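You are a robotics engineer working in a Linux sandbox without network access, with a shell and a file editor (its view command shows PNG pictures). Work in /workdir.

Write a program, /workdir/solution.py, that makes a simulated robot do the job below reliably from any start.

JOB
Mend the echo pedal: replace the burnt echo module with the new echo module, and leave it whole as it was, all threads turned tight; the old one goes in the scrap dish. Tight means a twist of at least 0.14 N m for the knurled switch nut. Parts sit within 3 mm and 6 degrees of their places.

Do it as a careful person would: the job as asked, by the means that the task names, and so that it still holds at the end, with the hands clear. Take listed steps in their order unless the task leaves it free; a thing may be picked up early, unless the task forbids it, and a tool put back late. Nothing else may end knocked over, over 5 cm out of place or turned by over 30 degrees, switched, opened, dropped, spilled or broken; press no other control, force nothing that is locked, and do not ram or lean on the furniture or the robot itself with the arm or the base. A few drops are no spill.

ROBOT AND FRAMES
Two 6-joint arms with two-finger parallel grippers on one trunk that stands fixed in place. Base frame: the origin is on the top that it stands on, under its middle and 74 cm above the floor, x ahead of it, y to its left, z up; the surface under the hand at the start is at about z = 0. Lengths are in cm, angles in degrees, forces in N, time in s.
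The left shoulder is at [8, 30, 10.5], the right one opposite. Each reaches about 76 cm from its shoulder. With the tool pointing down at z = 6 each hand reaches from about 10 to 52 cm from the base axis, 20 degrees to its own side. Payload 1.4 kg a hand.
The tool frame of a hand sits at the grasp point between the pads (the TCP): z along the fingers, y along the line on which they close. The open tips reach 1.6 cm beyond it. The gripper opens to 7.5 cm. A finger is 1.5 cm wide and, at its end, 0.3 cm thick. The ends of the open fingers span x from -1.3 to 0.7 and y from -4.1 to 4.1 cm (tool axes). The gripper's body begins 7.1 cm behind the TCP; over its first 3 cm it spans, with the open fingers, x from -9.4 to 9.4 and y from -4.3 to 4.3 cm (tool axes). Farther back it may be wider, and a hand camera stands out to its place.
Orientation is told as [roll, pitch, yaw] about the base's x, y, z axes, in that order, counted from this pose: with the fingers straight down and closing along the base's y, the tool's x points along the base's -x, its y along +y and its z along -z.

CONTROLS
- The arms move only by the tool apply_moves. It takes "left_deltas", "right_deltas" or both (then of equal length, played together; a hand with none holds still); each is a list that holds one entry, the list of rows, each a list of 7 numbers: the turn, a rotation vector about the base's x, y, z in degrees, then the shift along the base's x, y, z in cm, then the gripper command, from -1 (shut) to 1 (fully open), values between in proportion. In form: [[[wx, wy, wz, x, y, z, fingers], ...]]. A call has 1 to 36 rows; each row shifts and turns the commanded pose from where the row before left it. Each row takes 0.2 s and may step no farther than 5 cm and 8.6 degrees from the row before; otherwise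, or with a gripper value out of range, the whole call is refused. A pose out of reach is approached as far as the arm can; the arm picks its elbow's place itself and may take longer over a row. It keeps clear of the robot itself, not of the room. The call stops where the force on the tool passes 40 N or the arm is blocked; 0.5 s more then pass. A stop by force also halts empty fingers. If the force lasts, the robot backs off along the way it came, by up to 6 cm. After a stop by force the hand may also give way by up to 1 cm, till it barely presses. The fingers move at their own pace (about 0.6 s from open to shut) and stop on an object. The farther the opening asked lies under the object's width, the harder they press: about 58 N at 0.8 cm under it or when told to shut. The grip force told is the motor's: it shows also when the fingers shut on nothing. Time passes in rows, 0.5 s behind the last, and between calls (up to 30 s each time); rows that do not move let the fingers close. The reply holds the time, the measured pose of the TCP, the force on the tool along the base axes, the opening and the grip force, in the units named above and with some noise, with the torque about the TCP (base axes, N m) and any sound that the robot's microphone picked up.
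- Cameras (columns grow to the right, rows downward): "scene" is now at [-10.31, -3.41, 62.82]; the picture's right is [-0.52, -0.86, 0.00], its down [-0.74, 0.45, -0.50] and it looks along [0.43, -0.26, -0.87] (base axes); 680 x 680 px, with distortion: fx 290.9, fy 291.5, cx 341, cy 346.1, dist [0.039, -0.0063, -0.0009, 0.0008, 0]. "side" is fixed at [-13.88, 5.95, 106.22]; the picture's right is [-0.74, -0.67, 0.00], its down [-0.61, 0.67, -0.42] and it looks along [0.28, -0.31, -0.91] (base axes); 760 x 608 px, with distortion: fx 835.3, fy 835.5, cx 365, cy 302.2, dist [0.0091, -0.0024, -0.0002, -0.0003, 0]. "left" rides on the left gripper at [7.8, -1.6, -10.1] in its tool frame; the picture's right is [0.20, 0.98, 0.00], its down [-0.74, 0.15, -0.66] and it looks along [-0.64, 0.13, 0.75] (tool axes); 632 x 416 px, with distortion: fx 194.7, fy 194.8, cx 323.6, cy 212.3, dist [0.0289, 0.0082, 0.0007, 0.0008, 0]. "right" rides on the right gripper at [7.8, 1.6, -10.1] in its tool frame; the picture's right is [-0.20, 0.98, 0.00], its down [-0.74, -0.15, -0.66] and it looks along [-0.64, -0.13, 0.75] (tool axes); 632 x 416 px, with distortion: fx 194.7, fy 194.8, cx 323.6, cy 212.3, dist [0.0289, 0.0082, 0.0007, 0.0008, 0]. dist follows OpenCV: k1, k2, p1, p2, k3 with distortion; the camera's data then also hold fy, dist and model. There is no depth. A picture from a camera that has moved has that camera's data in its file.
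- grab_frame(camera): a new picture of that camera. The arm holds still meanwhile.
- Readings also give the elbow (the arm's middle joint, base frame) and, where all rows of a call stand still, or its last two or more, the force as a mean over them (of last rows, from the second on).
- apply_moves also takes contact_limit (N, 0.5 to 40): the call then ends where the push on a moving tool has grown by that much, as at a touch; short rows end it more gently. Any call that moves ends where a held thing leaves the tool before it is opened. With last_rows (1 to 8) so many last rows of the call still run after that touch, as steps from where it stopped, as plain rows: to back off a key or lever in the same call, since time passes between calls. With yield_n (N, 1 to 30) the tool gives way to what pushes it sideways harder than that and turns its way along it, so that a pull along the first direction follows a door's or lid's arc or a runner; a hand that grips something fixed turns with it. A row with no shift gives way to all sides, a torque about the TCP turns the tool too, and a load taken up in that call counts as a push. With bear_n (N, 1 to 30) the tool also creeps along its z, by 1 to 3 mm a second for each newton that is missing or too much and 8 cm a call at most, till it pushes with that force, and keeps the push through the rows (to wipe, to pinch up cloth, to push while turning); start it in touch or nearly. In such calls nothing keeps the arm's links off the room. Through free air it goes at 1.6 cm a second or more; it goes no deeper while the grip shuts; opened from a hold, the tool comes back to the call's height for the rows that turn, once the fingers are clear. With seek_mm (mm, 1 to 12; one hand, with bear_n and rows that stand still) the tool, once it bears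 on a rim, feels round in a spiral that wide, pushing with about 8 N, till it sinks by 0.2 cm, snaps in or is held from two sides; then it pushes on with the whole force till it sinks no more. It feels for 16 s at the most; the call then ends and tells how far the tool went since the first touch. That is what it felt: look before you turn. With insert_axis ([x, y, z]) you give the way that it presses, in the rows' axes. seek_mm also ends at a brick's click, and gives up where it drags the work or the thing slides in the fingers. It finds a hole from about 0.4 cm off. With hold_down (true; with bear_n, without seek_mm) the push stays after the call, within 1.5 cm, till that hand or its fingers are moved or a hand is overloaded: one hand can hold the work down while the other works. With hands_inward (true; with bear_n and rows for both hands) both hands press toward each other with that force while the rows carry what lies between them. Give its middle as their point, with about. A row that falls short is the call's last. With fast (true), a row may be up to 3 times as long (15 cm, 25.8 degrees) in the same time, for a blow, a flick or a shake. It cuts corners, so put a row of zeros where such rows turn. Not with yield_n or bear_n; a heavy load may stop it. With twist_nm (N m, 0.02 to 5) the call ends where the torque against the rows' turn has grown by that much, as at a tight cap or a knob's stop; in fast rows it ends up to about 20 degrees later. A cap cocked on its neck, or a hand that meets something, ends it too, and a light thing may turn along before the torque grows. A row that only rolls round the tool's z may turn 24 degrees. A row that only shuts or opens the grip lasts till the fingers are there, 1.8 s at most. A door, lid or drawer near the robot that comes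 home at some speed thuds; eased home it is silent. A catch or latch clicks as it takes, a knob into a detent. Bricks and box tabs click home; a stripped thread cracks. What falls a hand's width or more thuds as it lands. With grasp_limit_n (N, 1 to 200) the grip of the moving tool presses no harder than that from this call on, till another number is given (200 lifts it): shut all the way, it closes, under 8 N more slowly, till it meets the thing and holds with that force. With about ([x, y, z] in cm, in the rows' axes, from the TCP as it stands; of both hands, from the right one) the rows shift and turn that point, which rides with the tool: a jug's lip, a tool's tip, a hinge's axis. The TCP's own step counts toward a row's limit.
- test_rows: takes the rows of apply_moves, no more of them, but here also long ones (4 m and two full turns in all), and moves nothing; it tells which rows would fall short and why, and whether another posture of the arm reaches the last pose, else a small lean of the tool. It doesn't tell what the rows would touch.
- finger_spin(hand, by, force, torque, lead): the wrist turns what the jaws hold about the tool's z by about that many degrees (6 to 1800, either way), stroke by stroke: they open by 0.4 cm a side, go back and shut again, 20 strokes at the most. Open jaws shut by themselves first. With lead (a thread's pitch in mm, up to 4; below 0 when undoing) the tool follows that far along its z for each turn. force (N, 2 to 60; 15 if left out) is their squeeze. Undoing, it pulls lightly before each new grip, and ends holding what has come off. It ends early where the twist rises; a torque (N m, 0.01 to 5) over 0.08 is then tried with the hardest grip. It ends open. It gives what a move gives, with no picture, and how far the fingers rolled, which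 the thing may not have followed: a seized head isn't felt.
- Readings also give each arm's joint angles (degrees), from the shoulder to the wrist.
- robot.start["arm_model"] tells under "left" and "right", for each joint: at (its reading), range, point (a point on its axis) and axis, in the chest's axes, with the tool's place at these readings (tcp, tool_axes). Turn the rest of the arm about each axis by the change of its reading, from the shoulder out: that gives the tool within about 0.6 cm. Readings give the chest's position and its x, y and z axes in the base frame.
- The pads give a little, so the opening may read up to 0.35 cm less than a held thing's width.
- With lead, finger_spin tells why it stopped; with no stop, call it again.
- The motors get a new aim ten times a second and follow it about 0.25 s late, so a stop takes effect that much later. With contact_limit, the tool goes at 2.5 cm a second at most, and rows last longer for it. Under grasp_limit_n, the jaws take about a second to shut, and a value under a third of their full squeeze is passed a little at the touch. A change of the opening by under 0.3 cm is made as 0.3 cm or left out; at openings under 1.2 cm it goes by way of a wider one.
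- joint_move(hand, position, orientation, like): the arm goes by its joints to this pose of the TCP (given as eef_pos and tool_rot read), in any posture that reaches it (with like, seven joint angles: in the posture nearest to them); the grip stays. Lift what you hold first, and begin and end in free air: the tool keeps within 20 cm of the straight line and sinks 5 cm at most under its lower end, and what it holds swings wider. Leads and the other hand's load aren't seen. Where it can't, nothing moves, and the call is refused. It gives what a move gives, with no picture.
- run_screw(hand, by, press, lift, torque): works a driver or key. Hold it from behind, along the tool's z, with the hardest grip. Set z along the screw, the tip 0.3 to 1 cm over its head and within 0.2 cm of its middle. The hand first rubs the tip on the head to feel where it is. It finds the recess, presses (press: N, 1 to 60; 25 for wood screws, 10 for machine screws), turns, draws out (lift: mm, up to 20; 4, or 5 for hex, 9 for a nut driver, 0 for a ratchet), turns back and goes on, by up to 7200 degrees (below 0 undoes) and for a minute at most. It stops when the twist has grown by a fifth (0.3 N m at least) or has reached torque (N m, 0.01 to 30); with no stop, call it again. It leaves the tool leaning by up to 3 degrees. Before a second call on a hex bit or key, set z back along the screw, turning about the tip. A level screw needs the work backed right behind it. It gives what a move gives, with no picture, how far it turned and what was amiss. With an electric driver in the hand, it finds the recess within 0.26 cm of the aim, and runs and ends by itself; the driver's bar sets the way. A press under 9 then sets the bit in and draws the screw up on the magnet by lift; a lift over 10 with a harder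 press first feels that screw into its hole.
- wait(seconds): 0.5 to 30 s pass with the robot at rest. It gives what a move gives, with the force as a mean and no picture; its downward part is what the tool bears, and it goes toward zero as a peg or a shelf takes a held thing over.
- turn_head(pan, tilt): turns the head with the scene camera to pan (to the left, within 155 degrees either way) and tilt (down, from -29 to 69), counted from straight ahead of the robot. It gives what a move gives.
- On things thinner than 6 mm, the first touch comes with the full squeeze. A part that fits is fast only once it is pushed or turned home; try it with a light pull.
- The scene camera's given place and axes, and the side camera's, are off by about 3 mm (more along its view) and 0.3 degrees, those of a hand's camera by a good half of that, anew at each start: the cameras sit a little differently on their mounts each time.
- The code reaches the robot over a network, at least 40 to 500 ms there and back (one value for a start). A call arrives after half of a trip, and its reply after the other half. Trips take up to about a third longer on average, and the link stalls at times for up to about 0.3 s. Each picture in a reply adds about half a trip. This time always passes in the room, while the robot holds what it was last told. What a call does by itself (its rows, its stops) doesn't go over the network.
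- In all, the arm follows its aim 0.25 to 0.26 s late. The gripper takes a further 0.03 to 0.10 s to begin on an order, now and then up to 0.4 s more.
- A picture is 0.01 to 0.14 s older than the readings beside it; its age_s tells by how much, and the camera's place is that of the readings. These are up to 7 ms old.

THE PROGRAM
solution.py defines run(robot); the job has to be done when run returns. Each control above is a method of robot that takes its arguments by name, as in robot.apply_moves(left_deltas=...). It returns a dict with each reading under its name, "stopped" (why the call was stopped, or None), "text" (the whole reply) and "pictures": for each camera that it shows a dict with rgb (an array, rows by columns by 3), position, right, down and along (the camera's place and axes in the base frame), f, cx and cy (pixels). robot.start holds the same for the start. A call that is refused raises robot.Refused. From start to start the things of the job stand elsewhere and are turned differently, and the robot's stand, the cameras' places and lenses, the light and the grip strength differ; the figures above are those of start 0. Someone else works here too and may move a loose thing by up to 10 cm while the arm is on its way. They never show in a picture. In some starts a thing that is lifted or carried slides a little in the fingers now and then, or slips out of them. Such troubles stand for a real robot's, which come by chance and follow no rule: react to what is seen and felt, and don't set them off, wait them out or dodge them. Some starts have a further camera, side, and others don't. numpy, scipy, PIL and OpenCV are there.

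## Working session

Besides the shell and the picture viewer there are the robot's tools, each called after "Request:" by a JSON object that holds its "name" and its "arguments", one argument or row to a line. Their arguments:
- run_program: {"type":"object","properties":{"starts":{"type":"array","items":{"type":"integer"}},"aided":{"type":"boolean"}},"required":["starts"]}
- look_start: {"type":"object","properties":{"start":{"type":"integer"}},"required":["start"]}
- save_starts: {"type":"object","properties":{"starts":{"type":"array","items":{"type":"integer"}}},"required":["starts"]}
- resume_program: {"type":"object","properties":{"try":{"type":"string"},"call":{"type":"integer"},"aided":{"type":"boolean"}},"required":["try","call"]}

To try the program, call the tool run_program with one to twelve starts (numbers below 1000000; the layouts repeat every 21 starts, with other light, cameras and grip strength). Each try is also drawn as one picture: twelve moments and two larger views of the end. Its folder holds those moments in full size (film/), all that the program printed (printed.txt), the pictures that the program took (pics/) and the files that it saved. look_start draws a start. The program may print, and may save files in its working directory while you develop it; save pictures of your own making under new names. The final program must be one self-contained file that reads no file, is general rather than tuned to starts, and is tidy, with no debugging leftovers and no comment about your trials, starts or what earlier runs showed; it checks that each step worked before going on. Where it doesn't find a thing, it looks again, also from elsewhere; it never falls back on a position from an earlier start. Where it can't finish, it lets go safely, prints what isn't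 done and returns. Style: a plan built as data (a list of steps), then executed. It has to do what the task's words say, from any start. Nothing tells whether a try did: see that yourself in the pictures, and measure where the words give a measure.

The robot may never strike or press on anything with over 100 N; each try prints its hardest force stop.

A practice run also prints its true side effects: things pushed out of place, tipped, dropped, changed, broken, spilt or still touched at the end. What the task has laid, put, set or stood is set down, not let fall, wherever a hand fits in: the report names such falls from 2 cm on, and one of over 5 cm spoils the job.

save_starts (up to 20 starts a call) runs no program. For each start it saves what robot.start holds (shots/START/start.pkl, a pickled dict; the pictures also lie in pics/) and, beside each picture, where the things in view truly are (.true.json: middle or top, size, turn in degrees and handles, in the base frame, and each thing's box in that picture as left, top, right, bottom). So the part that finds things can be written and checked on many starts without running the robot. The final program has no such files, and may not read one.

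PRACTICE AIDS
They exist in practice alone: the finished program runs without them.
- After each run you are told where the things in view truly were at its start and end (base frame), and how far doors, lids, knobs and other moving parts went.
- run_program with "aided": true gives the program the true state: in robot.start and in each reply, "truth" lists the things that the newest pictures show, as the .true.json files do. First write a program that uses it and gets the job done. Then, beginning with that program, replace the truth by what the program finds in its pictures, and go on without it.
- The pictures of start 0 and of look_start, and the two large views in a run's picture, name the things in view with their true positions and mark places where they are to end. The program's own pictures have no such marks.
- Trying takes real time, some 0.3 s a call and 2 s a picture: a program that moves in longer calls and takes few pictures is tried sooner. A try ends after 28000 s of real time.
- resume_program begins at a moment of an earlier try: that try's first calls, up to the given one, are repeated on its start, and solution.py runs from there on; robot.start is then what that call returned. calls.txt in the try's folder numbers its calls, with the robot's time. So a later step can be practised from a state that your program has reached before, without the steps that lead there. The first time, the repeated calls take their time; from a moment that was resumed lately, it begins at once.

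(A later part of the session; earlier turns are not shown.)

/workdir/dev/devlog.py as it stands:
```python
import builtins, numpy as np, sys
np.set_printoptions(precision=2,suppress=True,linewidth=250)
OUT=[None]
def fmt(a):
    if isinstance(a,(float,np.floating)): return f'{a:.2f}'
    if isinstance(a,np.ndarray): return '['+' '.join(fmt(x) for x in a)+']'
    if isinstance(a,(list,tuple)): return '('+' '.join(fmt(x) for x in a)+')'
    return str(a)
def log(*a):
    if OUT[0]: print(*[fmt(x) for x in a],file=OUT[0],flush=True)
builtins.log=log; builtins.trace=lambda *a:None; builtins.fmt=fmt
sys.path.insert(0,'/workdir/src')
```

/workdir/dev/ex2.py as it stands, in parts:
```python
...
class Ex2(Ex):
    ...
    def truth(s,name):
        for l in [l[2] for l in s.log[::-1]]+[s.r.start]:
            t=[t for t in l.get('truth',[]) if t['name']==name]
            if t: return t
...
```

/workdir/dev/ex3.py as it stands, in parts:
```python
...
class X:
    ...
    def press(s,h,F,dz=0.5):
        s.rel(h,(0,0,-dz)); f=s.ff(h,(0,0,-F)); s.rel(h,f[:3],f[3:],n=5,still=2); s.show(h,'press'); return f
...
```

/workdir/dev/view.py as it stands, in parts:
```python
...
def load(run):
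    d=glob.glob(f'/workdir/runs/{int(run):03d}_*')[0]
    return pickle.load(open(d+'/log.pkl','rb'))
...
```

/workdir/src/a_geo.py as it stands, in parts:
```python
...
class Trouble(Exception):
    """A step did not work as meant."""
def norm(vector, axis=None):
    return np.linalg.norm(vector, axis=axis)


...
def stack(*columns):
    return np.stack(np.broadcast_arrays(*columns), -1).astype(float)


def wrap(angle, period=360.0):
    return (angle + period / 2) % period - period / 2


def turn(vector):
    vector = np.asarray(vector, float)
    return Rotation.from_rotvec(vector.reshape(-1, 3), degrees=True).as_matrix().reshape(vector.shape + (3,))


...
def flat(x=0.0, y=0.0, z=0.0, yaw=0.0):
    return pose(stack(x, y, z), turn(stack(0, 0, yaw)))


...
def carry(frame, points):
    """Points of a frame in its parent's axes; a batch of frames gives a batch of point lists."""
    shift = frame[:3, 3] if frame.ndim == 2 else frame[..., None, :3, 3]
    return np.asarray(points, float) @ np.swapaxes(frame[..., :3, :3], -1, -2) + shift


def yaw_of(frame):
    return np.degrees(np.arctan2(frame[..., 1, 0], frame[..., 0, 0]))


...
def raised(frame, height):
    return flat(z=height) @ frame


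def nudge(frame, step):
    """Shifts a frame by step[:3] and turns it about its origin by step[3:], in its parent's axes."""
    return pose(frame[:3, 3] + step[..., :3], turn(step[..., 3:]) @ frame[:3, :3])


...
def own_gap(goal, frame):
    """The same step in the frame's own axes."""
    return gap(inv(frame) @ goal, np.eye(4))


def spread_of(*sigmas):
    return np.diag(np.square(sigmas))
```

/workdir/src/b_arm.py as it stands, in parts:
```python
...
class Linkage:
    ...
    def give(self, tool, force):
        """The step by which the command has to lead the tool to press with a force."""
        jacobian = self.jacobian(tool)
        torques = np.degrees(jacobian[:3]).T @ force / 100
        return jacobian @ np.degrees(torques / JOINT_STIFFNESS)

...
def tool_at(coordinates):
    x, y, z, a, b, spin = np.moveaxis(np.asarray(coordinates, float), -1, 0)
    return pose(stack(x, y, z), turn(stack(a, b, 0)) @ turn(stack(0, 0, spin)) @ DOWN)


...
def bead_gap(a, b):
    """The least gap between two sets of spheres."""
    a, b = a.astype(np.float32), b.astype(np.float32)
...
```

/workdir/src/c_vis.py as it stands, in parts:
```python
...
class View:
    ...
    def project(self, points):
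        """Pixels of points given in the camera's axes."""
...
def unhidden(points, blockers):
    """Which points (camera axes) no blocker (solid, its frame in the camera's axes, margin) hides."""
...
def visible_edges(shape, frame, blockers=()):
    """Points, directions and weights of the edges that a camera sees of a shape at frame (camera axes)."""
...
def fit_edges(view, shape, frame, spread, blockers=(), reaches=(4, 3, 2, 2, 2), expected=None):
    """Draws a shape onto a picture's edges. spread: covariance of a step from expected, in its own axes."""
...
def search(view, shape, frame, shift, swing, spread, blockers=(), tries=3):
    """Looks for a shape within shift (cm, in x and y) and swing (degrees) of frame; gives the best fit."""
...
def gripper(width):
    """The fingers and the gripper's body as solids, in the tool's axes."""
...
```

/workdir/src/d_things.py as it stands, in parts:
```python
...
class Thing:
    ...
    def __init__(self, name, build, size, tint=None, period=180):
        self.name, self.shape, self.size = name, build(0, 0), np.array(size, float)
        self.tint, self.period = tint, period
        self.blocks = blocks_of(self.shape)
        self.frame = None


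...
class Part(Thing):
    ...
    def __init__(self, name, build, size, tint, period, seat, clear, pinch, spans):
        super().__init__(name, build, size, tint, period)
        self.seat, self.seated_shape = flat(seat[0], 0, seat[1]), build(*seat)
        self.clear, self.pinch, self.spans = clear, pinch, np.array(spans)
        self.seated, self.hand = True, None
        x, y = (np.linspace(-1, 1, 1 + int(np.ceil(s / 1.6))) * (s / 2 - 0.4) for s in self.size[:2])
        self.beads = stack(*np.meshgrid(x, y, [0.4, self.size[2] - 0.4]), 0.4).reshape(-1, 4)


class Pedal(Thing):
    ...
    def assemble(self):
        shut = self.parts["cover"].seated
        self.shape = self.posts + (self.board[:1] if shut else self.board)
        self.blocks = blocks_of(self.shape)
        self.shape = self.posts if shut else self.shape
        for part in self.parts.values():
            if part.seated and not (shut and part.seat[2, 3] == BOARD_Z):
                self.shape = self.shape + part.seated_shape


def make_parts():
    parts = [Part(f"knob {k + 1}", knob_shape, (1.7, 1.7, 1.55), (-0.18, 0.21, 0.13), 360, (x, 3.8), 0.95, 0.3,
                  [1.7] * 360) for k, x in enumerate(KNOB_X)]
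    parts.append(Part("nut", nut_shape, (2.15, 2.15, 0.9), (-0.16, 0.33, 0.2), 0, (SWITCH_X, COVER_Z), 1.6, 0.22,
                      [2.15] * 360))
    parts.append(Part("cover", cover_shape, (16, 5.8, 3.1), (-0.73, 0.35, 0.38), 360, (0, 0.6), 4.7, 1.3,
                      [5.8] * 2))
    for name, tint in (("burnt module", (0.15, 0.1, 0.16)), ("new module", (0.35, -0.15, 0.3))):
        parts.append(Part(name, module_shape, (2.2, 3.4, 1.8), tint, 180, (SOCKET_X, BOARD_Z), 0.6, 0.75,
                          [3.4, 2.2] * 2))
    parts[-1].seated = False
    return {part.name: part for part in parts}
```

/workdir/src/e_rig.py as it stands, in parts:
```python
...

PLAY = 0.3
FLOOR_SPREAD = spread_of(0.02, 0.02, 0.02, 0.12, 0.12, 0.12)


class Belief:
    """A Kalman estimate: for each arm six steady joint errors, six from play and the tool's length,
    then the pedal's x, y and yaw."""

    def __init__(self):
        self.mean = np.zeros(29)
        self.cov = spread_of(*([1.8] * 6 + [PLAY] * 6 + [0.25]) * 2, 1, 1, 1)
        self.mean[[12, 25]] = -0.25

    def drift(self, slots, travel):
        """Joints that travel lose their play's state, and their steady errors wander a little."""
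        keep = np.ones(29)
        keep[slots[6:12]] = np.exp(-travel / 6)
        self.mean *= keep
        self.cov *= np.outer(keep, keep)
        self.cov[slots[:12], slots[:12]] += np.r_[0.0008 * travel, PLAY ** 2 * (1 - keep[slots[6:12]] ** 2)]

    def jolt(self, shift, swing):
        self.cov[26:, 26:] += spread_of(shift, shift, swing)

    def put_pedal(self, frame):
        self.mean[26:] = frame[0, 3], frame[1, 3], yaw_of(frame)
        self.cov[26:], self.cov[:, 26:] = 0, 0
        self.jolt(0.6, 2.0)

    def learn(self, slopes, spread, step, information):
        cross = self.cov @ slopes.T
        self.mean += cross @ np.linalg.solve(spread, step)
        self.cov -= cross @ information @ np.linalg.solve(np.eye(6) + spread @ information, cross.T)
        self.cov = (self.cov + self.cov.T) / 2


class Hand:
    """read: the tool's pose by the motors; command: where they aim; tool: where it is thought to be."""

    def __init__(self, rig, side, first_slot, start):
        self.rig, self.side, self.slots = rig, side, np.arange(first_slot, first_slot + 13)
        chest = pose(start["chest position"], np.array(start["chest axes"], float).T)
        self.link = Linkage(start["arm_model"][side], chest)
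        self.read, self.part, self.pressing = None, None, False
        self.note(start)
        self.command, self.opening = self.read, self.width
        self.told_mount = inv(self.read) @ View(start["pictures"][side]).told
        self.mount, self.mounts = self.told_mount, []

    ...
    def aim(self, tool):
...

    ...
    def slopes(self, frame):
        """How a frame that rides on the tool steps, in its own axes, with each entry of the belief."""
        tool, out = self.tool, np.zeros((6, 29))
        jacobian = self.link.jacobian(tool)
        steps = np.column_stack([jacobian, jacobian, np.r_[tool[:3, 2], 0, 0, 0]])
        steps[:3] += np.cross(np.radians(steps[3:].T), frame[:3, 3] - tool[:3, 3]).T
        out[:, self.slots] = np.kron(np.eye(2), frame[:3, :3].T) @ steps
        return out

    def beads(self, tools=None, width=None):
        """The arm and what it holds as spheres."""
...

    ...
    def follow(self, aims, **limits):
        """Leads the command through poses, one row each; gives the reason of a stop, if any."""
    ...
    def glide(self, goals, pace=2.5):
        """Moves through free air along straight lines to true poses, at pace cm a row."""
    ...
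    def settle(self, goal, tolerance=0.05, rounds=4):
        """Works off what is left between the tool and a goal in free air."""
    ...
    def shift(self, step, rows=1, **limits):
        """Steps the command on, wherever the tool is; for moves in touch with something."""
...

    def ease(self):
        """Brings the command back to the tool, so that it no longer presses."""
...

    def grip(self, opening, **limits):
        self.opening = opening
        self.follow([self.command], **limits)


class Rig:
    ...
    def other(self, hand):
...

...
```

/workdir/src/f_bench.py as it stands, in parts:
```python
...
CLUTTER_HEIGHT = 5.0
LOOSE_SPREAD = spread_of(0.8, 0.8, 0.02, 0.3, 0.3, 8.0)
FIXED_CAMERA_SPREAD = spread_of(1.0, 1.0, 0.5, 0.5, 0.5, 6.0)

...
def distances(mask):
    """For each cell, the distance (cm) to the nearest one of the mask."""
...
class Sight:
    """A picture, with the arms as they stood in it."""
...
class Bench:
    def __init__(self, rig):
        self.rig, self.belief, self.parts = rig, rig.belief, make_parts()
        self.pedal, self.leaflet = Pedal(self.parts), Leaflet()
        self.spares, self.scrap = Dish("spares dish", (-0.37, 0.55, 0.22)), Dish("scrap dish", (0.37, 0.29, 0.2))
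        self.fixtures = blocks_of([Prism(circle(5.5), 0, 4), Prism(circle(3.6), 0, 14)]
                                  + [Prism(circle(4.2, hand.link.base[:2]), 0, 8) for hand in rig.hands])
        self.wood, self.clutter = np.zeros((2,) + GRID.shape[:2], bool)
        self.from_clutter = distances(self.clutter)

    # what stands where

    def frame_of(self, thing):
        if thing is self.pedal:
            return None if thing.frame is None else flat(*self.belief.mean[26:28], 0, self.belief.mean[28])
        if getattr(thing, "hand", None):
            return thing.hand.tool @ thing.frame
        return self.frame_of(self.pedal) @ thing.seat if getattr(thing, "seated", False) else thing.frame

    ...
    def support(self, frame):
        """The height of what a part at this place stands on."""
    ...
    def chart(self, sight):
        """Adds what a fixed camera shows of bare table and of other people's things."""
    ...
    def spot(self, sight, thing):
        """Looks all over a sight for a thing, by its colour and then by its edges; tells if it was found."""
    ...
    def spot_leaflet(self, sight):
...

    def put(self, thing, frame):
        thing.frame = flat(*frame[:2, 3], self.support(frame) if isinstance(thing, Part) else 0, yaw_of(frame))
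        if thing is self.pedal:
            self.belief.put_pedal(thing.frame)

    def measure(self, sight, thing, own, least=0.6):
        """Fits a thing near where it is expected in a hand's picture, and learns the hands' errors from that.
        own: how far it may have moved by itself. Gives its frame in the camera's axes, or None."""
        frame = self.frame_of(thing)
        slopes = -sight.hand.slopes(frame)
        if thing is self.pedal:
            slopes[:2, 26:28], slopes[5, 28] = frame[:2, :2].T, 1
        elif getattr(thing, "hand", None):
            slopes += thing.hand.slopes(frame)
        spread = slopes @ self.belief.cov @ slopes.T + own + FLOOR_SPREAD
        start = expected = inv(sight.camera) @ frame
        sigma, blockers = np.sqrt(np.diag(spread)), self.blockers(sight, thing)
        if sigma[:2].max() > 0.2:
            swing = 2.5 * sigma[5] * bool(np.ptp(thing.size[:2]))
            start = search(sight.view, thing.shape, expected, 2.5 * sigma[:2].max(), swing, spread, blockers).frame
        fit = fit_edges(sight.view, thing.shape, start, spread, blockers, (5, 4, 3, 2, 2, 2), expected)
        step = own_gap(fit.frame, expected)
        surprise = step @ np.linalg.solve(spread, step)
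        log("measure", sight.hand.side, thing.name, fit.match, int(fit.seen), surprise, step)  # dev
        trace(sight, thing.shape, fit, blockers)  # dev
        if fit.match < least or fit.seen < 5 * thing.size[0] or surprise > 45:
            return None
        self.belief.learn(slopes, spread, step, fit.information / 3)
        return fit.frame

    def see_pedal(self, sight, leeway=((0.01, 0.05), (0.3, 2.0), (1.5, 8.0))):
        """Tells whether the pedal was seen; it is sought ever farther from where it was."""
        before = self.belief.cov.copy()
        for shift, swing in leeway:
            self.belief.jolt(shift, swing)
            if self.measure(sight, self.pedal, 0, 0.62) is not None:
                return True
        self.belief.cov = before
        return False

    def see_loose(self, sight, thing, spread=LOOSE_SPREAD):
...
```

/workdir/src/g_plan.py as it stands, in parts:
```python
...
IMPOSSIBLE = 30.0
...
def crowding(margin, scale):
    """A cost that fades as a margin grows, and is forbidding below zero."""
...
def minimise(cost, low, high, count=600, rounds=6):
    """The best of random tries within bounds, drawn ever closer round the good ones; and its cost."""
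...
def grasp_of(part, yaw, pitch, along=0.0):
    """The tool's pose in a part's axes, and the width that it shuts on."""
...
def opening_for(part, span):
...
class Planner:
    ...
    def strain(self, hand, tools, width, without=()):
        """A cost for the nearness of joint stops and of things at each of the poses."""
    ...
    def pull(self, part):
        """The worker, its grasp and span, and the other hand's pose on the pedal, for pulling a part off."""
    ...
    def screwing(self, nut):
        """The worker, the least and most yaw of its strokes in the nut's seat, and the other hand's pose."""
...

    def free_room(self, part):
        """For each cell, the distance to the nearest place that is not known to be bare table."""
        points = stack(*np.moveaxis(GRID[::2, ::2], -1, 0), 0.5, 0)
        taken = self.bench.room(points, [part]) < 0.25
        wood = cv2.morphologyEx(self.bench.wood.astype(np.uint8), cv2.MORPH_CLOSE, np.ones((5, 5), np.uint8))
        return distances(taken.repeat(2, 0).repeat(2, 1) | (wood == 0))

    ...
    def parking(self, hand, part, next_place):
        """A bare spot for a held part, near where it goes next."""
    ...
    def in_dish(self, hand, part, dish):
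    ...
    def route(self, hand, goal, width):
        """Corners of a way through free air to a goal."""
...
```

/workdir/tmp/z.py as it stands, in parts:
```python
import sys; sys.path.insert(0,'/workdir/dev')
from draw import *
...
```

```bash
cd /workdir; sed -n 1,200p dev/ex3.py | cut -c1-220 | head -90; python - <<'E'
import pickle
T=pickle.load(open('tmp/truth.pkl','rb'))
for k,v in T[8].items(): print(k,v)
E
tail -5 runs/016_start8/calls.txt | cut -c1-200; ls runs/016_start8
```

```text
from draw import *
import pickle, os
from scipy.spatial.transform import Rotation
def tool(x,y,z,yaw=0,pitch=0,lean=0): return pose((x,y,z),turn((0,0,yaw))@turn((lean,0,0))@turn((0,pitch,0))@DOWN)
def tip(x,y,z,yaw=0,pitch=0,lean=0,depth=1.6): return tool(x,y,z,yaw,pitch,lean)@pose((0,0,-depth))
def rpy(T): return Rotation.from_matrix(T[:3,:3]@DOWN).as_euler('xyz',degrees=True)
KP=np.array([80,80,80,10,10,10.])
class X:
    def __init__(s,robot):
        s.r=robot; s.st=robot.start; s.last=robot.start; s.log=[]; s.ped={}; s.n=0
        s.w={h:min(7.5,s.last[h+'_width']) for h in ('left','right')}
        s.cmd={h:s.T(h) for h in s.w}; s.K={h:Linkage(s.st['arm_model'][h],chest_of(s.st)) for h in s.w}
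        s.out=open('out.txt','w'); s.tru={}; s.note(s.st)
    def note(s,r):
        for n in {t['name'] for t in r.get('truth',[])}: s.tru[n]=[t for t in r['truth'] if t['name']==n]
    def p(s,*a): print(*a,file=s.out,flush=True)
    def mark(s):
        pickle.dump({k:v for k,v in s.__dict__.items() if k not in('r','out','log')},open(f'state{s.n}.pkl','wb')); s.p('MARK',s.n)
    @staticmethod
    def resume(robot,path):
        s=X.__new__(X); s.__dict__.update(pickle.load(open(path,'rb'))); s.r=robot; s.log=[]; s.out=open('out.txt','w'); s.K={h:Linkage(s.st['arm_model'][h],chest_of(s.st)) for h in s.w}; return s
    def T(s,h): return tool_of(s.last,h)
    def call(s,name,**k):
        s.n+=1; r=getattr(s.r,name)(**k)
        if 'left_eef_pos' in r: s.last=r
        s.note(r); s.log.append((name,k,r,{h:c.copy() for h,c in s.cmd.items()}))
        ex=[l for l in r['text'].split('\n') if l and not l.startswith(('t:','left_','right_','chest','head pan','right joints','left joints'))]
        ex=[l[:110] for l in ex if not l.startswith('stops so far')]
        if ex and name!='grab_frame': s.p('     ',s.n,name,ex)
        return r
    def rows(s,h,e,n,w=None):
        if w is not None: s.w[h]=w
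        return [[*map(float,e[3:]/n),*map(float,e[:3]/n),float(s.w[h]/3.75-1)]]*n
    def rel(s,h,d=(0,0,0),a=(0,0,0),w=None,n=None,still=0,step=2.5,**k):
        e=np.r_[d,a].astype(float); n=n or int(max(1,np.ceil(norm(e[:3])/step),np.ceil(norm(e[3:])/7)))
        rows=s.rows(h,e,n,w)+s.rows(h,0*e,1)*still
        s.cmd[h]=nudge(s.cmd[h],e); r=s.call('apply_moves',**{h+'_deltas':[rows]},**k)
        if r['stopped'] or 'bear_n' in k or 'yield_n' in k: s.cmd[h]=s.T(h)
        return r
    def go(s,h,G,**k):
        e=gap(G,s.cmd[h]); return s.rel(h,e[:3],e[3:],**k)
    def to(s,h,G,it=3,tol=0.04,**k):
        s.go(h,G,**k)
        for i in range(it):
            e=gap(G,s.T(h))
            if norm(e[:3])<tol: break
            s.rel(h,e[:3]*0.8,e[3:]*0.6)
    def W(s):
        t=s.tru['echo pedal base'][0]; return flat(*t['centre'][:2],0,t['yaw'])
    def P(s,h): return s.ped.get(h,s.W())
    def at(s,h,L,**k): s.to(h,s.P(h)@L,**k); s.show(h,'at')
    def pic(s,c):
        r=s.call('grab_frame',camera=c); s.p(s.n,'pic',c,'#',len(s.log)); return View(r['pictures'][c])
    def see(s,h,shape=None,wide=None,keep=True):
        v=s.pic(h); shape=shape or PEDAL; bl=hand_blockers(v,s.last,h); wide=h not in s.ped if wide is None else wide
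        f=search(v,shape,inv(v.frame)@s.P(h),*((2.5,8,spread_of(1,1,1,4,4,4)) if wide else (1,3,spread_of(.5,.5,.3,1,1,2))),bl)
        L=inv(v.frame@f.frame)@s.T(h); s.p('   fit',round(f.match,2),int(f.seen),'tcp in pedal',L[:3,3],rpy(L))
        if f.match>0.6 and keep: s.ped[h]=v.frame@f.frame
        elif wide: raise RuntimeError('bad fit')
        return v
    def show(s,h,tag=''):
        r=s.last; L=inv(s.P(h))@s.T(h)
        s.p(s.n,tag,'t',r['t'],h,L[:3,3],rpy(L).round(1),'cmd-p',gap(s.cmd[h],s.T(h)),'F',r.get(h+'_mean force',r[h+'_force']),'M',r[h+'_moment'],'w',r[h+'_width'],r[h+'_finger_force'],r['stopped'] or '')
    def tr(s):
        new={(t['name'][-9:].split()[-1] if 'module' not in t['name'] else t['name'].split()[0],*t['centre'],t['yaw'],t['tilt']) for t in s.log[-1][2]['truth'] if any(k in t['name'] for k in('echo pedal b','echo pedal c'
        s.p('   TRUTH',sorted(new-s.__dict__.get('old',set()))); s.old=new
    def ff(s,h,F,M=(0,0,0)):
        J=s.K[h].jacobian(s.T(h)); Jr=J*np.r_[[0.01]*3,[np.pi/180]*3][:,None]*180/np.pi
        return J@np.degrees(Jr.T@np.r_[F,M]/KP)
    def sync(s,h): s.cmd[h]=s.T(h)
    def press(s,h,F,dz=0.5):
        s.rel(h,(0,0,-dz)); f=s.ff(h,(0,0,-F)); s.rel(h,f[:3],f[3:],n=5,still=2); s.show(h,'press'); return f
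    def relax(s,h,f,up=4):
        s.rel(h,-f[:3],-f[3:],n=4); s.rel(h,(0,0,up))
    def save(s): pickle.dump((s.st,s.log),open('log.pkl','wb'))
echo pedal base {'name': 'echo pedal base', 'centre': [24.3, -7.7, 2.7], 'size': [16.0, 5.8, 5.3], 'yaw': -77.0, 'tilt': 0, 'foot_top_z': [0.0, 5.3], 'box': [203, 232, 299, 339]}
echo pedal cover {'name': 'echo pedal cover', 'centre': [24.3, -7.6, 2.2], 'size': [16.0, 5.8, 3.1], 'yaw': -77.0, 'tilt': 0, 'foot_top_z': [0.6, 3.7], 'box': [198, 221, 299, 338]}
new echo module {'name': 'new echo module', 'centre': [14.2, 10.8, 1.3], 'size': [2.2, 3.4, 1.8], 'yaw': -95.0, 'tilt': 0, 'foot_top_z': [0.4, 2.2], 'box': [183, 407, 213, 439]}
knurled switch nut {'name': 'knurled switch nut', 'centre': [25.8, -13.8, 4.1], 'size': [2.2, 2.2, 0.9], 'yaw': -77.0, 'tilt': 0, 'foot_top_z': [3.7, 4.6], 'box': [266, 230, 282, 246]}
pedal knob {'name': 'pedal knob', 'centre': [22.9, -1.6, 4.6], 'size': [1.7, 1.7, 1.6], 'yaw': -77.0, 'tilt': 0, 'foot_top_z': [3.8, 5.4], 'box': [214, 301, 228, 316]}
scrap dish {'name': 'scrap dish', 'top': [22.5, -40.2, 0.4], 'size': [10.2, 8.2], 'yaw': -106.0}
patch lead {'name': 'patch lead', 'centre': [34.7, 33.7, 0.7], 'corners': [[39.9, 32.6, 0.6], [39.9, 35.3, 0.6], [28.3, 35.6, 1.0], [28.3, 31.6, 1.0]], 'top_z': 1.0, 'box': [-32, 407, 6, 457]}
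power plug {'name': 'power plug', 'centre': [46.7, 31.6, 0.9], 'size': [1.1, 1.1, 4.6], 'yaw': -90.0, 'tilt': 91, 'foot_top_z': [0.4, 1.5]}
patch plug {'name': 'patch plug', 'centre': [24.8, 31.6, 1.1], 'size': [1.3, 1.3, 7.4], 'yaw': -90.0, 'tilt': 90, 'foot_top_z': [0.4, 1.7], 'box': [3, 455, 41, 497]}
patch lead tray {'name': 'patch lead tray', 'centre': [31.2, 40.8, 0.5], 'size': [22.4, 21.5, 1.0], 'yaw': -90.0, 'tilt': 0, 'foot_top_z': [0.0, 1.0], 'box': [-32, 384, 57, 570]}
380 546.3 s apply_moves
381 546.6 s grab_frame
382 549.0 s apply_moves
383 549.3 s grab_frame
384 552.9 s apply_moves
calls.txt
film
film.png
log.pkl
out.txt
pics
printed.txt
solution.py
state369.pkl
state384.pkl
```

```bash
cd /workdir; python - <<'E'
p='src/e_rig.py'; s=open(p).read()
a=s.index('class Belief:'); b=s.index('class Hand:')
s=s[:a]+'''class Belief:
    """A Kalman estimate: for each arm six steady joint errors, six from play and the tool's length,
    then the pedal's x, y and yaw, then a step of the part that is being handled, in its own axes."""

    def __init__(self):
        self.mean = np.zeros(STATES)
        self.cov = spread_of(*([1.8] * 6 + [PLAY] * 6 + [0.25]) * 2, *[1.0] * 9)
        self.mean[[12, 25]] = -0.25

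    def drift(self, slots, travel):
        """Joints that travel lose their play's state, and their steady errors wander a little."""
        keep = np.ones(STATES)
        keep[slots[6:12]] = np.exp(-travel / 6)
        self.mean *= keep
        self.cov *= np.outer(keep, keep)
        self.cov[slots[:12], slots[:12]] += np.r_[0.0008 * travel, PLAY ** 2 * (1 - keep[slots[6:12]] ** 2)]

    def recast(self, slots, slopes, spread):
        """Lets the errors of some entries follow from all by slopes, with a spread of their own on top."""
        change = np.eye(STATES)
        change[slots] = slopes
        self.cov = change @ self.cov @ change.T
        self.cov[slots, slots] += spread

    def learn(self, slopes, spread, step, information):
        cross = self.cov @ slopes.T
        self.mean += cross @ np.linalg.solve(spread, step)
        self.cov -= cross @ information @ np.linalg.solve(np.eye(6) + spread @ information, cross.T)
        self.cov = (self.cov + self.cov.T) / 2


'''+s[b:]
s=s.replace('PLAY = 0.3\n','PLAY = 0.3\nPEDAL, PART, STATES = slice(26, 29), slice(29, 35), 35\n').replace('np.zeros((6, 29))','np.zeros((6, STATES))')
s=s.replace("self.read, self.part, self.pressing = None, None, False","self.read, self.part, self.duty = None, None, None")
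s=s.replace('''    def grip(self, opening, **limits):''','''    def press(self, force):
        """Leads the command on so that the tool, which is in touch, pushes down with a force."""
        self.shift(self.link.give(self.read, -force * UP), 2 + int(force / 4))

    def touch_down(self, depth):
        """Goes down by about depth until something bears the tool; tells whether anything did."""
        self.shift((0, 0, -depth - 0.3), 2 + int(depth / 0.2))
        for _ in range(5):
            log("touch", self.side, gap(self.read, self.command), self.force)  # dev
            if self.read[2, 3] - self.command[2, 3] > 0.4:
                return True
            self.shift((0, 0, -0.3), 2)
        return False

    def rise(self, height):
        self.ease()
        self.shift((0, 0, height), 1 + int(height / 0.6))
        self.command = self.read

    def grip(self, opening, **limits):''')
open(p,'w').write(s)

p='src/f_bench.py'; s=open(p).read()
a=s.index('    def put(self, thing, frame):')
s=s[:a]+'''    def put(self, thing, frame):
        thing.frame = flat(*frame[:2, 3], self.support(frame) if isinstance(thing, Part) else 0, yaw_of(frame))
        if thing is self.pedal:
            self.belief.mean[PEDAL] = *frame[:2, 3], yaw_of(frame)
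            self.belief.recast(PEDAL, 0, spread_of(0.6, 0.6, 2.0))

    def slopes_of(self, thing):
        """How a thing's frame steps, in its own axes, with each entry of the belief."""
        frame, slopes = self.frame_of(thing), np.zeros((6, STATES))
        if thing is self.pedal or thing.seated:
            slopes[:2, PEDAL] = np.c_[frame[:2, :2].T, [0, 0 if thing is self.pedal else np.radians(thing.seat[0, 3])]]
            slopes[5, PEDAL] = 0, 0, 1
            return slopes
        slopes[:, PART] = np.eye(6)
        return slopes + thing.hand.slopes(frame) if thing.hand else slopes

    def attend(self, part, spread):
        """Makes a loose part the one whose place the belief holds."""
        self.attended = part
        self.belief.recast(PART, 0, spread)

    def measure(self, sight, thing):
        """Fits the pedal or the attended part near where it is expected in a hand's picture, and learns from
        that where it and the hands are; tells whether it was found."""
        frame = self.frame_of(thing)
        slopes = self.slopes_of(thing) - sight.hand.slopes(frame)
        spread = slopes @ self.belief.cov @ slopes.T + FLOOR_SPREAD
        start = expected = inv(sight.camera) @ frame
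        sigma, blockers = np.sqrt(np.diag(spread)), self.blockers(sight, thing)
        if sigma[:2].max() > 0.2:
            swing = 2.5 * sigma[5] * bool(np.ptp(thing.size[:2]))
            start = search(sight.view, thing.shape, expected, 2.5 * sigma[:2].max(), swing, spread, blockers).frame
        fit = fit_edges(sight.view, thing.shape, start, spread, blockers, (5, 4, 3, 2, 2, 2), expected)
        step = own_gap(fit.frame, expected)
        surprise = step @ np.linalg.solve(spread, step)
        log("measure", sight.hand.side, thing.name, fit.match, int(fit.seen), surprise, step, sigma)  # dev
        trace(sight, thing, fit, blockers)  # dev
        if fit.match < 0.6 or fit.seen < 5 * thing.size[0] or surprise > 45:
            return False
        self.belief.learn(slopes, spread, step, fit.information / 3)
        if self.attended:
            self.attended.frame = self.attended.frame @ nudge(np.eye(4), self.belief.mean[PART])
        self.belief.mean[PART] = 0
        return True

    def see(self, sight, thing):
        """Tells whether a thing was seen; it is sought ever farther from where it was."""
        slots = PEDAL if thing is self.pedal else PART
        before = self.belief.cov.copy()
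        for sigmas in PEDAL_LEEWAY if thing is self.pedal else HELD_LEEWAY if thing.hand else LOOSE_LEEWAY:
            self.belief.cov[slots, slots] += spread_of(*sigmas)
            if self.measure(sight, thing):
                return True
        self.belief.cov = before
        return False

    # changes

    def attach(self, part, hand, grasp):
        """Notes that the fingers have shut on a part, which centres it and lays it along the pads."""
        frame = self.frame_of(part)
        axes = np.kron(np.eye(2), turn((0, 0, yaw_of(grasp) - 180)))
        kept = axes @ np.diag([1, 0, 1, 0, 1, len(part.spans) > 4]) @ axes.T
        self.belief.recast(PART, kept @ (self.slopes_of(part) - hand.slopes(frame)), axes @ GRIP_SPREAD @ axes.T)
        part.frame = inv(grasp) @ nudge(np.eye(4), kept @ own_gap(inv(hand.tool) @ frame, inv(grasp)))
        part.hand, hand.part, self.attended = hand, part, part
        self.reseat(part, False)

    def detach(self, part, seated=False):
        self.put(part, self.frame_of(part))
        part.hand.part, part.hand, self.attended = None, None, None
        self.reseat(part, seated)

    def reseat(self, part, seated, lift=0.0):
        part.seated, part.lift = seated, lift
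        self.pedal.assemble()
'''
s=s.replace('''LOOSE_SPREAD = spread_of(0.8, 0.8, 0.02, 0.3, 0.3, 8.0)
''','''LOOSE_SPREAD = spread_of(0.5, 0.5, 0.02, 0.3, 0.3, 8.0)
GRIP_SPREAD = spread_of(0.1, 0.03, 0.03, 0.5, 1.0, 1.0)
PEDAL_LEEWAY = ((0.02, 0.02, 0.1), (0.3, 0.3, 2.0), (1.5, 1.5, 8.0))
LOOSE_LEEWAY = ((0.02, 0.02, 0, 0, 0, 0.5), (1.0, 1.0, 0, 0, 0, 10.0))
HELD_LEEWAY = ((0.03, 0.03, 0.02, 0.3, 0.3, 0.3), (0.25, 0.25, 0.25, 5.0, 5.0, 3.0))
''')
s=s.replace('''        return self.frame_of(self.pedal) @ thing.seat if getattr(thing, "seated", False) else thing.frame''','''        return raised(self.frame_of(self.pedal) @ thing.seat, thing.lift) if thing.seated else thing.frame''')
s=s.replace('''        if getattr(thing, "hand", None):
            return thing.hand.tool''','''        if thing.hand:
            return thing.hand.tool''')
s=s.replace('''flat(*self.belief.mean[26:28], 0, self.belief.mean[28])''','''flat(*np.insert(self.belief.mean[PEDAL], 2, 0))''')
s=s.replace('''        self.from_clutter = distances(self.clutter)

''','''        self.from_clutter, self.attended = distances(self.clutter), None

''')
open(p,'w').write(s)

p='src/d_things.py'; s=open(p).read()
s=s.replace("        self.frame = None\n","        self.frame, self.seated, self.hand = None, False, None\n")
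s=s.replace("self.seat, self.seated_shape = flat(seat[0], 0, seat[1]), build(*seat)","self.build, self.seat = build, flat(seat[0], 0, seat[1])")
s=s.replace("self.seated, self.hand = True, None","self.seated, self.lift = True, 0.0")
s=s.replace("self.shape = self.shape + part.seated_shape","self.shape = self.shape + part.build(part.seat[0, 3], part.seat[2, 3] + part.lift)")
open(p,'w').write(s)

p='src/g_plan.py'; s=open(p).read()
s=s.replace('''    def free_room(self, part):''','''    def watch(self, hand, tools):
        """A pose from which a hand sees the pedal's long side while the other one passes through tools."""
        frame, worker = self.bench.frame_of(self.pedal), self.rig.other(hand)
        corners = carry(frame, stack(*np.meshgrid([-8, -3, 3, 8], [-2.9, 2.9], [1, 6])).reshape(-1, 3))
        fingers = [(solid, inv(hand.mount), 0.3) for solid in gripper(0.0)]
        others = np.vstack([worker.beads(tool)[10:] for tool in tools])

        def cost(*numbers):
            tools = flat(*frame[:2, 3]) @ tool_at(stack(*numbers))
            points = carry(inv(tools @ hand.mount), corners)
            seen = unhidden(points.reshape(-1, 3), fingers).reshape(points.shape[:2])
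            seen &= np.all(np.abs(points[..., :2]) < points[..., 2:] * [1.35, 0.9], -1)
            eye = (inv(frame) @ tools @ hand.mount)[:, :3, 3]
            slope = np.degrees(np.arctan2(eye[:, 2] - 3, np.abs(eye[:, 1])))
            return (8 * (1 - seen.mean(1)) + norm(points, -1).mean(1) / 4 + ((slope - 35) / 12) ** 2
                    + self.strain(hand, raised(tools, -1), 0.0)
                    + 3 * crowding(bead_gap(hand.link.beads(tools, 0.0), others) - 1.5, 0.7))

        choice, value = minimise(cost, (-22, -22, 4, -40, -40, -180), (22, 22, 14, 40, 40, 180), 600, 8)
        log("watch", choice, value)  # dev
        return flat(*frame[:2, 3]) @ tool_at(choice) if value < IMPOSSIBLE else None

    def free_room(self, part):''')
open(p,'w').write(s)
E
cat > src/h_job.py <<'E'
from g_plan import *

# ---------------------------------------------------------------- the skills

HOVER = 3.5
PITCH = 0.1
LOOKOUTS = ((21, 28, 0), (19, 42, 30), (21, 14, -35))


class Job:
    def __init__(self, robot):
        self.rig = Rig(robot)
        self.bench = Bench(self.rig)
        self.planner = Planner(self.bench)
        self.pedal, self.parts, self.frame_of = self.bench.pedal, self.bench.parts, self.bench.frame_of
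        self.fixed_cameras = [name for name in ("scene", "side") if name in robot.start["pictures"]]

    # moving

    def travel(self, hand, goal, opening=None):
        """Brings a hand through free air to a pose; the other one makes room unless it has a duty."""
        if self.rig.other(hand).duty is None:
            self.rest(self.rig.other(hand))
        self.go(hand, goal, hand.opening if opening is None else opening)
        hand.duty = None

    def go(self, hand, goal, opening):
        way = self.planner.route(hand, goal, hand.width if hand.part else opening)
        if way is None:
            raise Trouble(f"no free way for the {hand.side} hand")
        hand.opening = opening
        hand.glide(way)

    def rest(self, hand):
        side = hand.link.outward
        self.go(hand, tool_at([*(hand.link.base[:2] + [13, 15 * side]), 15, 0, 0, 50 * side]), hand.opening)
        hand.duty = "rest"

    # looking

    def look(self, hand):
        return Sight(self.rig, hand.side)

    def sights(self):
        """Pictures from ever new places."""
        for name in self.fixed_cameras:
            yield Sight(self.rig, name)
        for x, y, spin in LOOKOUTS:
            for hand in [hand for hand in self.rig.hands if hand.duty != "hold"]:
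                try:
                    self.travel(hand, tool_at([x, y * hand.link.outward, 13, 0, 0, spin * hand.link.outward]))
                except Trouble:
                    continue
                yield self.look(hand)
                yield Sight(self.rig, "scene")

    def find(self, *things):
        """Looks round until the places of the things are known."""
        sights = self.sights()
        while missing := [thing for thing in things if self.frame_of(thing) is None]:
            sight = next(sights, None)
            if sight is None:
                raise Trouble(f"the {missing[0].name} is not in sight")
            if not sight.hand:
                self.bench.chart(sight)
            for thing in missing:
                self.bench.spot(sight, thing)

    def check(self, sight, thing):
        """Measures a thing anew; one that is not where it was is looked for, and the step is given up."""
        before = self.frame_of(thing)
        if not self.bench.see(sight, thing):
            if not thing.hand and not self.bench.spot(sight, thing):
                thing.frame = None
            raise Trouble(f"the {thing.name} is not where it was")
        return norm(gap(self.frame_of(thing), before)[:3])

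    def survey(self):
        self.rig.call("turn_head", pan=0.0, tilt=69.0)
        for rested in (False, True):
            for hand in self.rig.hands if rested else ():
                self.rest(hand)
            sight = Sight(self.rig, "scene")
            self.bench.chart(sight)
            if self.bench.leaflet.frame is None:
                self.bench.spot_leaflet(sight)
        self.find(self.pedal, self.bench.spares, self.bench.scrap)

    def calibrate(self, side):
        """Shows a hand the pedal from several sides, which tells the errors of its joints."""
        hand = next(hand for hand in self.rig.hands if hand.side == side)
        self.find(self.pedal)
        centre = self.frame_of(self.pedal)[:2, 3]
        heading = np.degrees(np.arctan2(*(centre - hand.link.base[:2])[::-1]))
        seen = 0
        for height, spin, lean in ((13, 0, 0), (11, 50, 15), (11, -50, -15), (10, 0, 0)):
            lean = turn((0, 0, heading)) @ [lean, 0, 0]
            goal = tool_at([*centre, height, *lean[:2], heading + spin])
            if self.planner.strain(hand, raised(goal, -2)[None], 7.5)[0] < IMPOSSIBLE:
                self.travel(hand, goal, 4.5)
                seen += self.bench.see(self.look(hand), self.pedal)
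        if not seen:
            self.pedal.frame = None
            raise Trouble("the pedal is not where it seemed to be")

    # holding the pedal

    def hold_down(self, hand, hold, force):
        """Presses the pedal to the table with shut fingers."""
        self.travel(hand, raised(self.frame_of(self.pedal) @ hold, HOVER + 0.5), 0.0)
        for height in (1.8, 0.4):
            self.check(self.look(hand), self.pedal)
            hand.settle(raised(self.frame_of(self.pedal) @ hold, height), 0.1)
        hand.duty = "hold"
        if not hand.touch_down(0.4):
            raise Trouble("the fingers did not meet the pedal")
        hand.press(force - 2)
        log("holding", hand.side, hand.force, gap(hand.tool, self.frame_of(self.pedal) @ hold))  # dev

    def let_up(self, hand):
        if hand.duty == "hold":
            hand.rise(2.5)
            hand.duty = None

    # taking and setting down

    def take(self, part, hand, grasp, span):
        """Brings the fingers round a part, looking on the way, and shuts them."""
        self.travel(hand, raised(self.frame_of(part) @ grasp, HOVER), opening_for(part, span))
        if not part.seated:
            self.bench.attend(part, LOOSE_SPREAD)
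        for height in (1.5, 0.0, 0.0):
            if self.check(self.look(hand), self.pedal if part.seated else part) > 2.0:
                raise Trouble(f"the {part.name} has been moved")
            hand.settle(raised(self.frame_of(part) @ grasp, height), 0.06 if height == 0 else 0.12)
        self.shut(hand, part, span)
        self.bench.attach(part, hand, grasp)

    def shut(self, hand, part, span):
        hand.grip(0.0)
        log("shut", part.name, hand.width, span)  # dev
        if abs(hand.width + 0.12 - span) > 0.3:
            hand.grip(opening_for(part, span))
            raise Trouble(f"the fingers did not get hold of the {part.name}")

    def let_go(self, part, seated=False):
        hand = part.hand
        hand.ease()
        self.bench.detach(part, seated)
        hand.grip(opening_for(part, hand.width))
        hand.rise(HOVER)

    def set_down(self, part, frame):
        hand = part.hand
        self.travel(hand, raised(frame @ inv(part.frame), 2.0))
        self.bench.see(self.look(hand), part)
        hand.settle(raised(frame @ inv(part.frame), 0.7), 0.15)
        if not hand.touch_down(0.7):
            raise Trouble(f"nothing bears the {part.name}")
        log("set down", part.name, gap(self.frame_of(part), frame))  # dev
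        self.let_go(part)
        self.bench.attend(part, LOOSE_SPREAD)
        self.bench.see(self.look(hand), part)

    def park(self, name, next_place=None):
        """Sets a held part down on bare table."""
        part = self.parts[name]
        if part.hand:
            self.let_up(self.rig.other(part.hand))
            next_place = self.frame_of(self.pedal) @ part.seat if next_place is None else next_place
            frame = self.planner.parking(part.hand, part, next_place)
            if frame is None:
                raise Trouble(f"no room to set the {name} down")
            self.set_down(part, frame)

    # taking the pedal apart

    def pull_off(self, name):
        part = self.parts[name]
        if not part.seated:
            return
        self.find(self.pedal)
        hand, grasp, span, hold = self.planner.pull(part)
        holder = self.rig.other(hand)
        self.hold_down(holder, hold, 24)
        self.take(part, hand, grasp, span)
        start, held = hand.read[2, 3], holder.read[2, 3]
        for step in (2.5, 1.2, 1.2, 1.2, 1.2):
            hand.shift((0, 0, step), int(step / 0.3))
            log("pull", gap(hand.read, hand.command), hand.read[2, 3] - start, holder.read[2, 3] - held, hand.force, hand.width, self.rig.heard)  # dev
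            if hand.read[2, 3] - start > part.clear + 0.7 and hand.command[2, 3] - hand.read[2, 3] < 1.0:
                hand.command = hand.read
                return
        hand.ease()
        self.let_go(part, True)
        raise Trouble(f"the {name} does not come off")

    def nut_pose(self, yaw, lift=0.0):
        nut = self.parts["nut"]
        return raised(self.frame_of(nut) @ grasp_of(nut, yaw, 0.0)[0], lift)

    def regrip_nut(self, hand, yaw):
        """Brings the open fingers to a yaw round the nut and shuts them."""
        nut = self.parts["nut"]
        hand.glide([self.nut_pose(yaw, 0.4)])
        self.check(self.look(hand), self.pedal)
        hand.settle(self.nut_pose(yaw), 0.08)
        self.shut(hand, nut, nut.spans[0])

    def turn_nut(self, hand, start, end, **limits):
        nut = self.parts["nut"]
        yaws = np.linspace(start, end, int(abs(end - start) / 7.5) + 2)[1:]
        stop = hand.follow([hand.aim(self.nut_pose(yaw, PITCH * (yaw - start) / 360)) for yaw in yaws], **limits)
        self.bench.reseat(nut, True, max(nut.lift + PITCH * (end - start) / 360, 0))
        log("stroke", nut.lift, stop, gap(hand.read, hand.command), hand.force, hand.moment, hand.width)  # dev
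        return stop

    def unscrew(self, name):
        nut = self.parts[name]
        if not nut.seated:
            return
        self.find(self.pedal)
        hand, low, high, hold = self.planner.screwing(nut)
        self.hold_down(self.rig.other(hand), hold, 18)
        self.travel(hand, self.nut_pose(low, HOVER), 3.5)
        self.check(self.look(hand), self.pedal)
        while nut.lift < 1.2:
            self.regrip_nut(hand, low)
            self.turn_nut(hand, low, high)
            if nut.lift > 0.3:
                start = hand.read[2, 3]
                hand.shift((0, 0, 1.0), 4)
                log("lift test", hand.read[2, 3] - start)  # dev
                if hand.read[2, 3] - start > 0.45:
                    self.bench.reseat(nut, True, nut.lift + hand.read[2, 3] - start)
                    self.bench.attach(nut, hand, grasp_of(nut, high, 0.0)[0])
                    hand.rise(2.0)
                    return
                hand.shift((0, 0, -1.0), 2)
            hand.grip(3.5)
        raise Trouble("the nut does not come off")

    def lift_off(self, name):
        part = self.parts[name]
        if part.seated:
            self.find(self.pedal)
            choice = self.planner.grasp(part, [self.frame_of(part)])
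            if choice is None:
                raise Trouble(f"no hand can take the {name}")
            self.take(part, *choice)
            hand = part.hand
            start = hand.tool
            for height in (0.8, 2.0, part.clear + 1.2):
                hand.settle(raised(start, height), 0.15, 2)

    # putting it together

    def fetch(self, part, goal, hands=None, upright=False):
        """Gets a loose part into a hand that can bring it to goal."""
        for _ in range(2):
            self.find(part)
            frames = [self.frame_of(part), goal]
            choice = self.planner.grasp(part, frames, upright)
            self.take(part, *(choice or self.planner.grasp(part, frames[:1])))
            part.hand.rise(2.5)
            if choice:
                return
            self.park(part.name, goal)
        raise Trouble(f"no hand can bring the {part.name} to its place")

    def discard(self, name):
        part = self.parts[name]
        self.let_up(self.rig.other(part.hand))
        self.set_down(part, self.planner.in_dish(part.hand, part, self.bench.scrap))
E
cat > dev/wrap.py <<'E'
"""Development wrapper: logs, traces, truth, state saving."""
import sys, pickle, time, traceback, builtins, os, glob
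sys.path.insert(0,'/workdir/dev')
import devlog
from devlog import log, fmt
import numpy as np, cv2
class Spy:
    def __init__(s,robot,start=None,n=0):
        s.r=robot; s.start=start or robot.start; s.Refused=robot.Refused; s.n=n; s.truth={}; s.t=0; s.job=None; s.note(robot.start); s.fresh=[]
    def note(s,r):
        s.fresh=r.get('truth',[])
        for n in {t['name'] for t in s.fresh}: s.truth[n]=[t for t in s.fresh if t['name']==n]
    def __getattr__(s,name):
        def call(**k):
            s.n+=1; r=getattr(s.r,name)(**k); s.t=r.get('t',s.t); s.note(r)
            ex=[l[:160] for l in r['text'].split('\n') if l and not l.startswith(('t:','left_','right_','chest','head pan','right joints','left joints','stops so far'))]
            if ex and name!='grab_frame': log('   !!',name,ex)
            return r
        return call
NAMES={'pedal':'echo pedal base','cover':'echo pedal cover','nut':'knurled switch nut','new module':'new echo module','burnt module':'burnt echo module'}
def true_frame(spy,thing,near,M):
    c=[t for t in spy.truth.get(NAMES.get(thing.name,'pedal knob'),[])]
    if not c: return None,None
    t=min(c,key=lambda t:np.linalg.norm(np.array(t['centre'])-near[:3,3]))
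    return M.flat(*t['centre'][:2],t['centre'][2]-t['size'][2]/2,t['yaw']),t
def setup(robot,M,resume=None):
    out=open('out.txt','w'); st=pickle.load(open(resume,'rb')) if resume else None
    spy=Spy(robot,st and st['start'],st['n'] if st else 0)
    def lg(*a): print(spy.n,*[fmt(x) for x in a],file=out,flush=True)
    devlog.OUT[0]=out; builtins.log=lg; globals()['log']=lg
    job=M.Job(spy); spy.job=job; b=job.bench; os.makedirs('tr',exist_ok=True)
    def trace(sight,thing,fit,bl):
        p,d,w=M.visible_edges(thing.shape,fit.frame,bl)
        pickle.dump(dict(rgb=sight.view.rgb,px=sight.view.project(M.carry(fit.frame,p)),frame=fit.frame,bl=bl,name=thing.name,focal=sight.view.focal,centre=sight.view.centre,dist=sight.view.dist,shape=thing.shape,match=fit.match),open(f'tr/{spy.n:04d}_{thing.name.replace(" ","")}.pkl','wb'))
    builtins.trace=trace
    def truth(tag,part):
        """believed and true offset of a part from its seat"""
        if not spy.truth: return
        f=b.frame_of(part); P=b.frame_of(b.pedal); F,t=true_frame(spy,part,f,M); Q,q=true_frame(spy,b.pedal,P,M)
        if F is None or Q is None: return
        Q[2,3]=0
        lg('   TRUTH',tag,part.name,'believed',M.own_gap(f,P@part.seat),'true',M.own_gap(F,Q@part.seat)[[0,1,2,5]],'tilt',t['tilt'],'abs err',f[:3,3]-F[:3,3],'pedal',M.gap(P,Q)[[0,1,5]],q['tilt'])
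    builtins.truth=truth
    things=[b.pedal,b.leaflet,b.spares,b.scrap,*b.parts.values()]
    HK=('read','command','opening','width','mount','mounts','duty')
    if st:
        b.belief.mean,b.belief.cov=st['mean'],st['cov']; b.wood,b.clutter,b.from_clutter=st['maps']
        for h,d in zip(job.rig.hands,st['hands']): h.__dict__.update(d); h.note(robot.start)
        for t,d in zip(things,st['things']):
            t.__dict__.update(d)
            if t.hand is not None: t.hand=job.rig.hands[t.hand]; t.hand.part=t
        b.attended=b.parts.get(st['attended']); b.pedal.assemble(); job.__dict__.update(st.get('extra',{}))
    def save(k):
        lg('STATE',spy.n,'step',k,'t',spy.t)
        pickle.dump(dict(start=spy.start,n=spy.n,k=k,mean=b.belief.mean,cov=b.belief.cov,maps=(b.wood,b.clutter,b.from_clutter),hands=[{k:h.__dict__[k] for k in HK} for h in job.rig.hands],
            things=[{**{k:v for k,v in t.__dict__.items() if k in('frame','seated','lift')},'hand':t.hand and job.rig.hands.index(t.hand)} for t in things],attended=b.attended and b.attended.name,
            extra={k:v for k,v in job.__dict__.items() if isinstance(v,(int,float,bool,set))}),open(f'state{spy.n}.pkl','wb'))
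    builtins.save=save
    return job,(st['k'] if st else 0)
def play(robot,M,plan,resume=None,upto=None):
    job,k0=setup(robot,M,resume)
    for k,(action,*args) in list(enumerate(plan))[k0:upto]:
        save(k); log('==',action,*args)
        try: getattr(job,action)(*args)
        except Exception as e:
            log(traceback.format_exc()); print('FAILED',k,action,args,repr(e)); return job
    save(k+1); print('done',job.rig.robot.t); return job
E
cat > solution.py <<'E'
import sys; sys.path.insert(0,'/workdir/dev')
import wrap
import h_job as M
PLAN=[("survey",),("calibrate","left"),("calibrate","right"),("pull_off","knob 3"),("park","knob 3"),("pull_off","knob 2"),("park","knob 2"),("pull_off","knob 1"),("park","knob 1"),
("unscrew","nut"),("park","nut"),("lift_off","cover"),("park","cover"),("pull_off","burnt module"),("discard","burnt module")]
def run(robot): wrap.play(robot,M,PLAN,upto=5)
E
cat > dev/t_dry.py <<'E'
"""Kinematic dry run with a fixed picture, to catch plain bugs."""
import sys,pickle,os; sys.path.insert(0,'/workdir/dev'); import wrap, h_job as M, numpy as np
from scipy.spatial.transform import Rotation
class R:
    class Refused(Exception): pass
    def __init__(s,n):
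        s.start=pickle.load(open(f'/workdir/shots/{n}/start.pkl','rb')); s.r={k:v for k,v in s.start.items()}; s.r['stopped']=None; s.r['text']=''
    def turn_head(s,**k): return s.r
    def grab_frame(s,camera): return dict(pictures=s.start['pictures'],text='')
    def apply_moves(s,**k):
        for h in('left','right'):
            for row in k.get(h+'_deltas',[[]])[0]:
                assert np.linalg.norm(row[:3])<=8.6 and np.linalg.norm(row[3:6])<=5,row
                s.r[h+'_eef_pos']=np.array(s.r[h+'_eef_pos'])+row[3:6]
                s.r[h+'_tool_rot']=(Rotation.from_rotvec(row[:3],degrees=True)*Rotation.from_euler('xyz',s.r[h+'_tool_rot'],degrees=True)).as_euler('xyz',degrees=True)
        return s.r
os.chdir('/workdir/tmp'); wrap.play(R(int(sys.argv[1])),M,[("survey",),("calibrate","left")]); print(open('out.txt').read())
E
cd dev; time python t_dry.py 8 | cut -c1-200
```

```text
FAILED 1 calibrate ['left'] Trouble('the pedal is not where it seemed to be')
0 STATE 0 step 0 t 0
0 == survey
2 leaflet 0.95 244.00 [43.93 -11.22 -0.52]
2 route left [10.71 0.00 0.00 0.00] 0.00
3 route right [12.72 0.00 0.00 0.00] 0.00
6 spot pedal ((0.68 407.00 [24.48 -7.80 -0.18]) (0.93 406.50 [24.47 -7.80 -0.15]))
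6 spot spares dish ((0.87 190.90 [14.91 10.65 -0.85]))
6 spot scrap dish ((0.71 112.80 [22.48 -40.34 -0.30]))
6 STATE 6 step 1 t 0.00
6 == calibrate left
6 route left [11.00 0.00 0.00 0.00] 0.00
8 mount left 0.98 [0.12 -0.17 0.03 -0.00 0.02 0.00]
8 measure left pedal 0.00 0 31.90 [1.49 -2.98 0.00 0.00 -0.00 8.27] [1.46 2.38 1.50 3.13 1.94 3.31]
8 measure left pedal 0.00 0 44.96 [6.00 -3.38 0.00 -0.00 -0.00 6.44] [1.49 2.40 1.50 3.13 1.94 3.87]
8 measure left pedal 0.00 0 17.22 [-7.08 -4.87 -0.00 -0.00 0.00 -13.33] [2.11 2.83 1.50 3.13 1.94 8.89]
8 route left [10.77 -0.31 5.61 -0.15] 0.00
10 mount left 0.98 [0.12 -0.17 0.03 -0.01 0.02 0.00]
10 measure left pedal 0.00 0 50.17 [-6.01 -3.76 0.00 0.00 -0.00 4.17] [1.47 2.40 1.50 3.15 1.94 3.34]
10 measure left pedal 0.00 0 9.34 [-0.76 -4.54 0.00 0.00 0.00 0.00] [1.50 2.42 1.50 3.15 1.94 3.89]
10 measure left pedal 0.00 0 15.98 [-7.12 -2.23 0.00 -0.00 -0.00 8.90] [2.12 2.85 1.50 3.15 1.94 8.90]
10 Traceback (most recent call last):
  File "/workdir/dev/wrap.py", line 64, in play
    try: getattr(job,action)(*args)
         ~~~~~~~~~~~~~~~~~~~^^^^^^^
  File "/workdir/src/h_job.py", line 104, in calibrate
    raise Trouble("the pedal is not where it seemed to be")
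a_geo.Trouble: the pedal is not where it seemed to be


real	0m7.140s
user	0m8.024s
sys	0m0.525s
```

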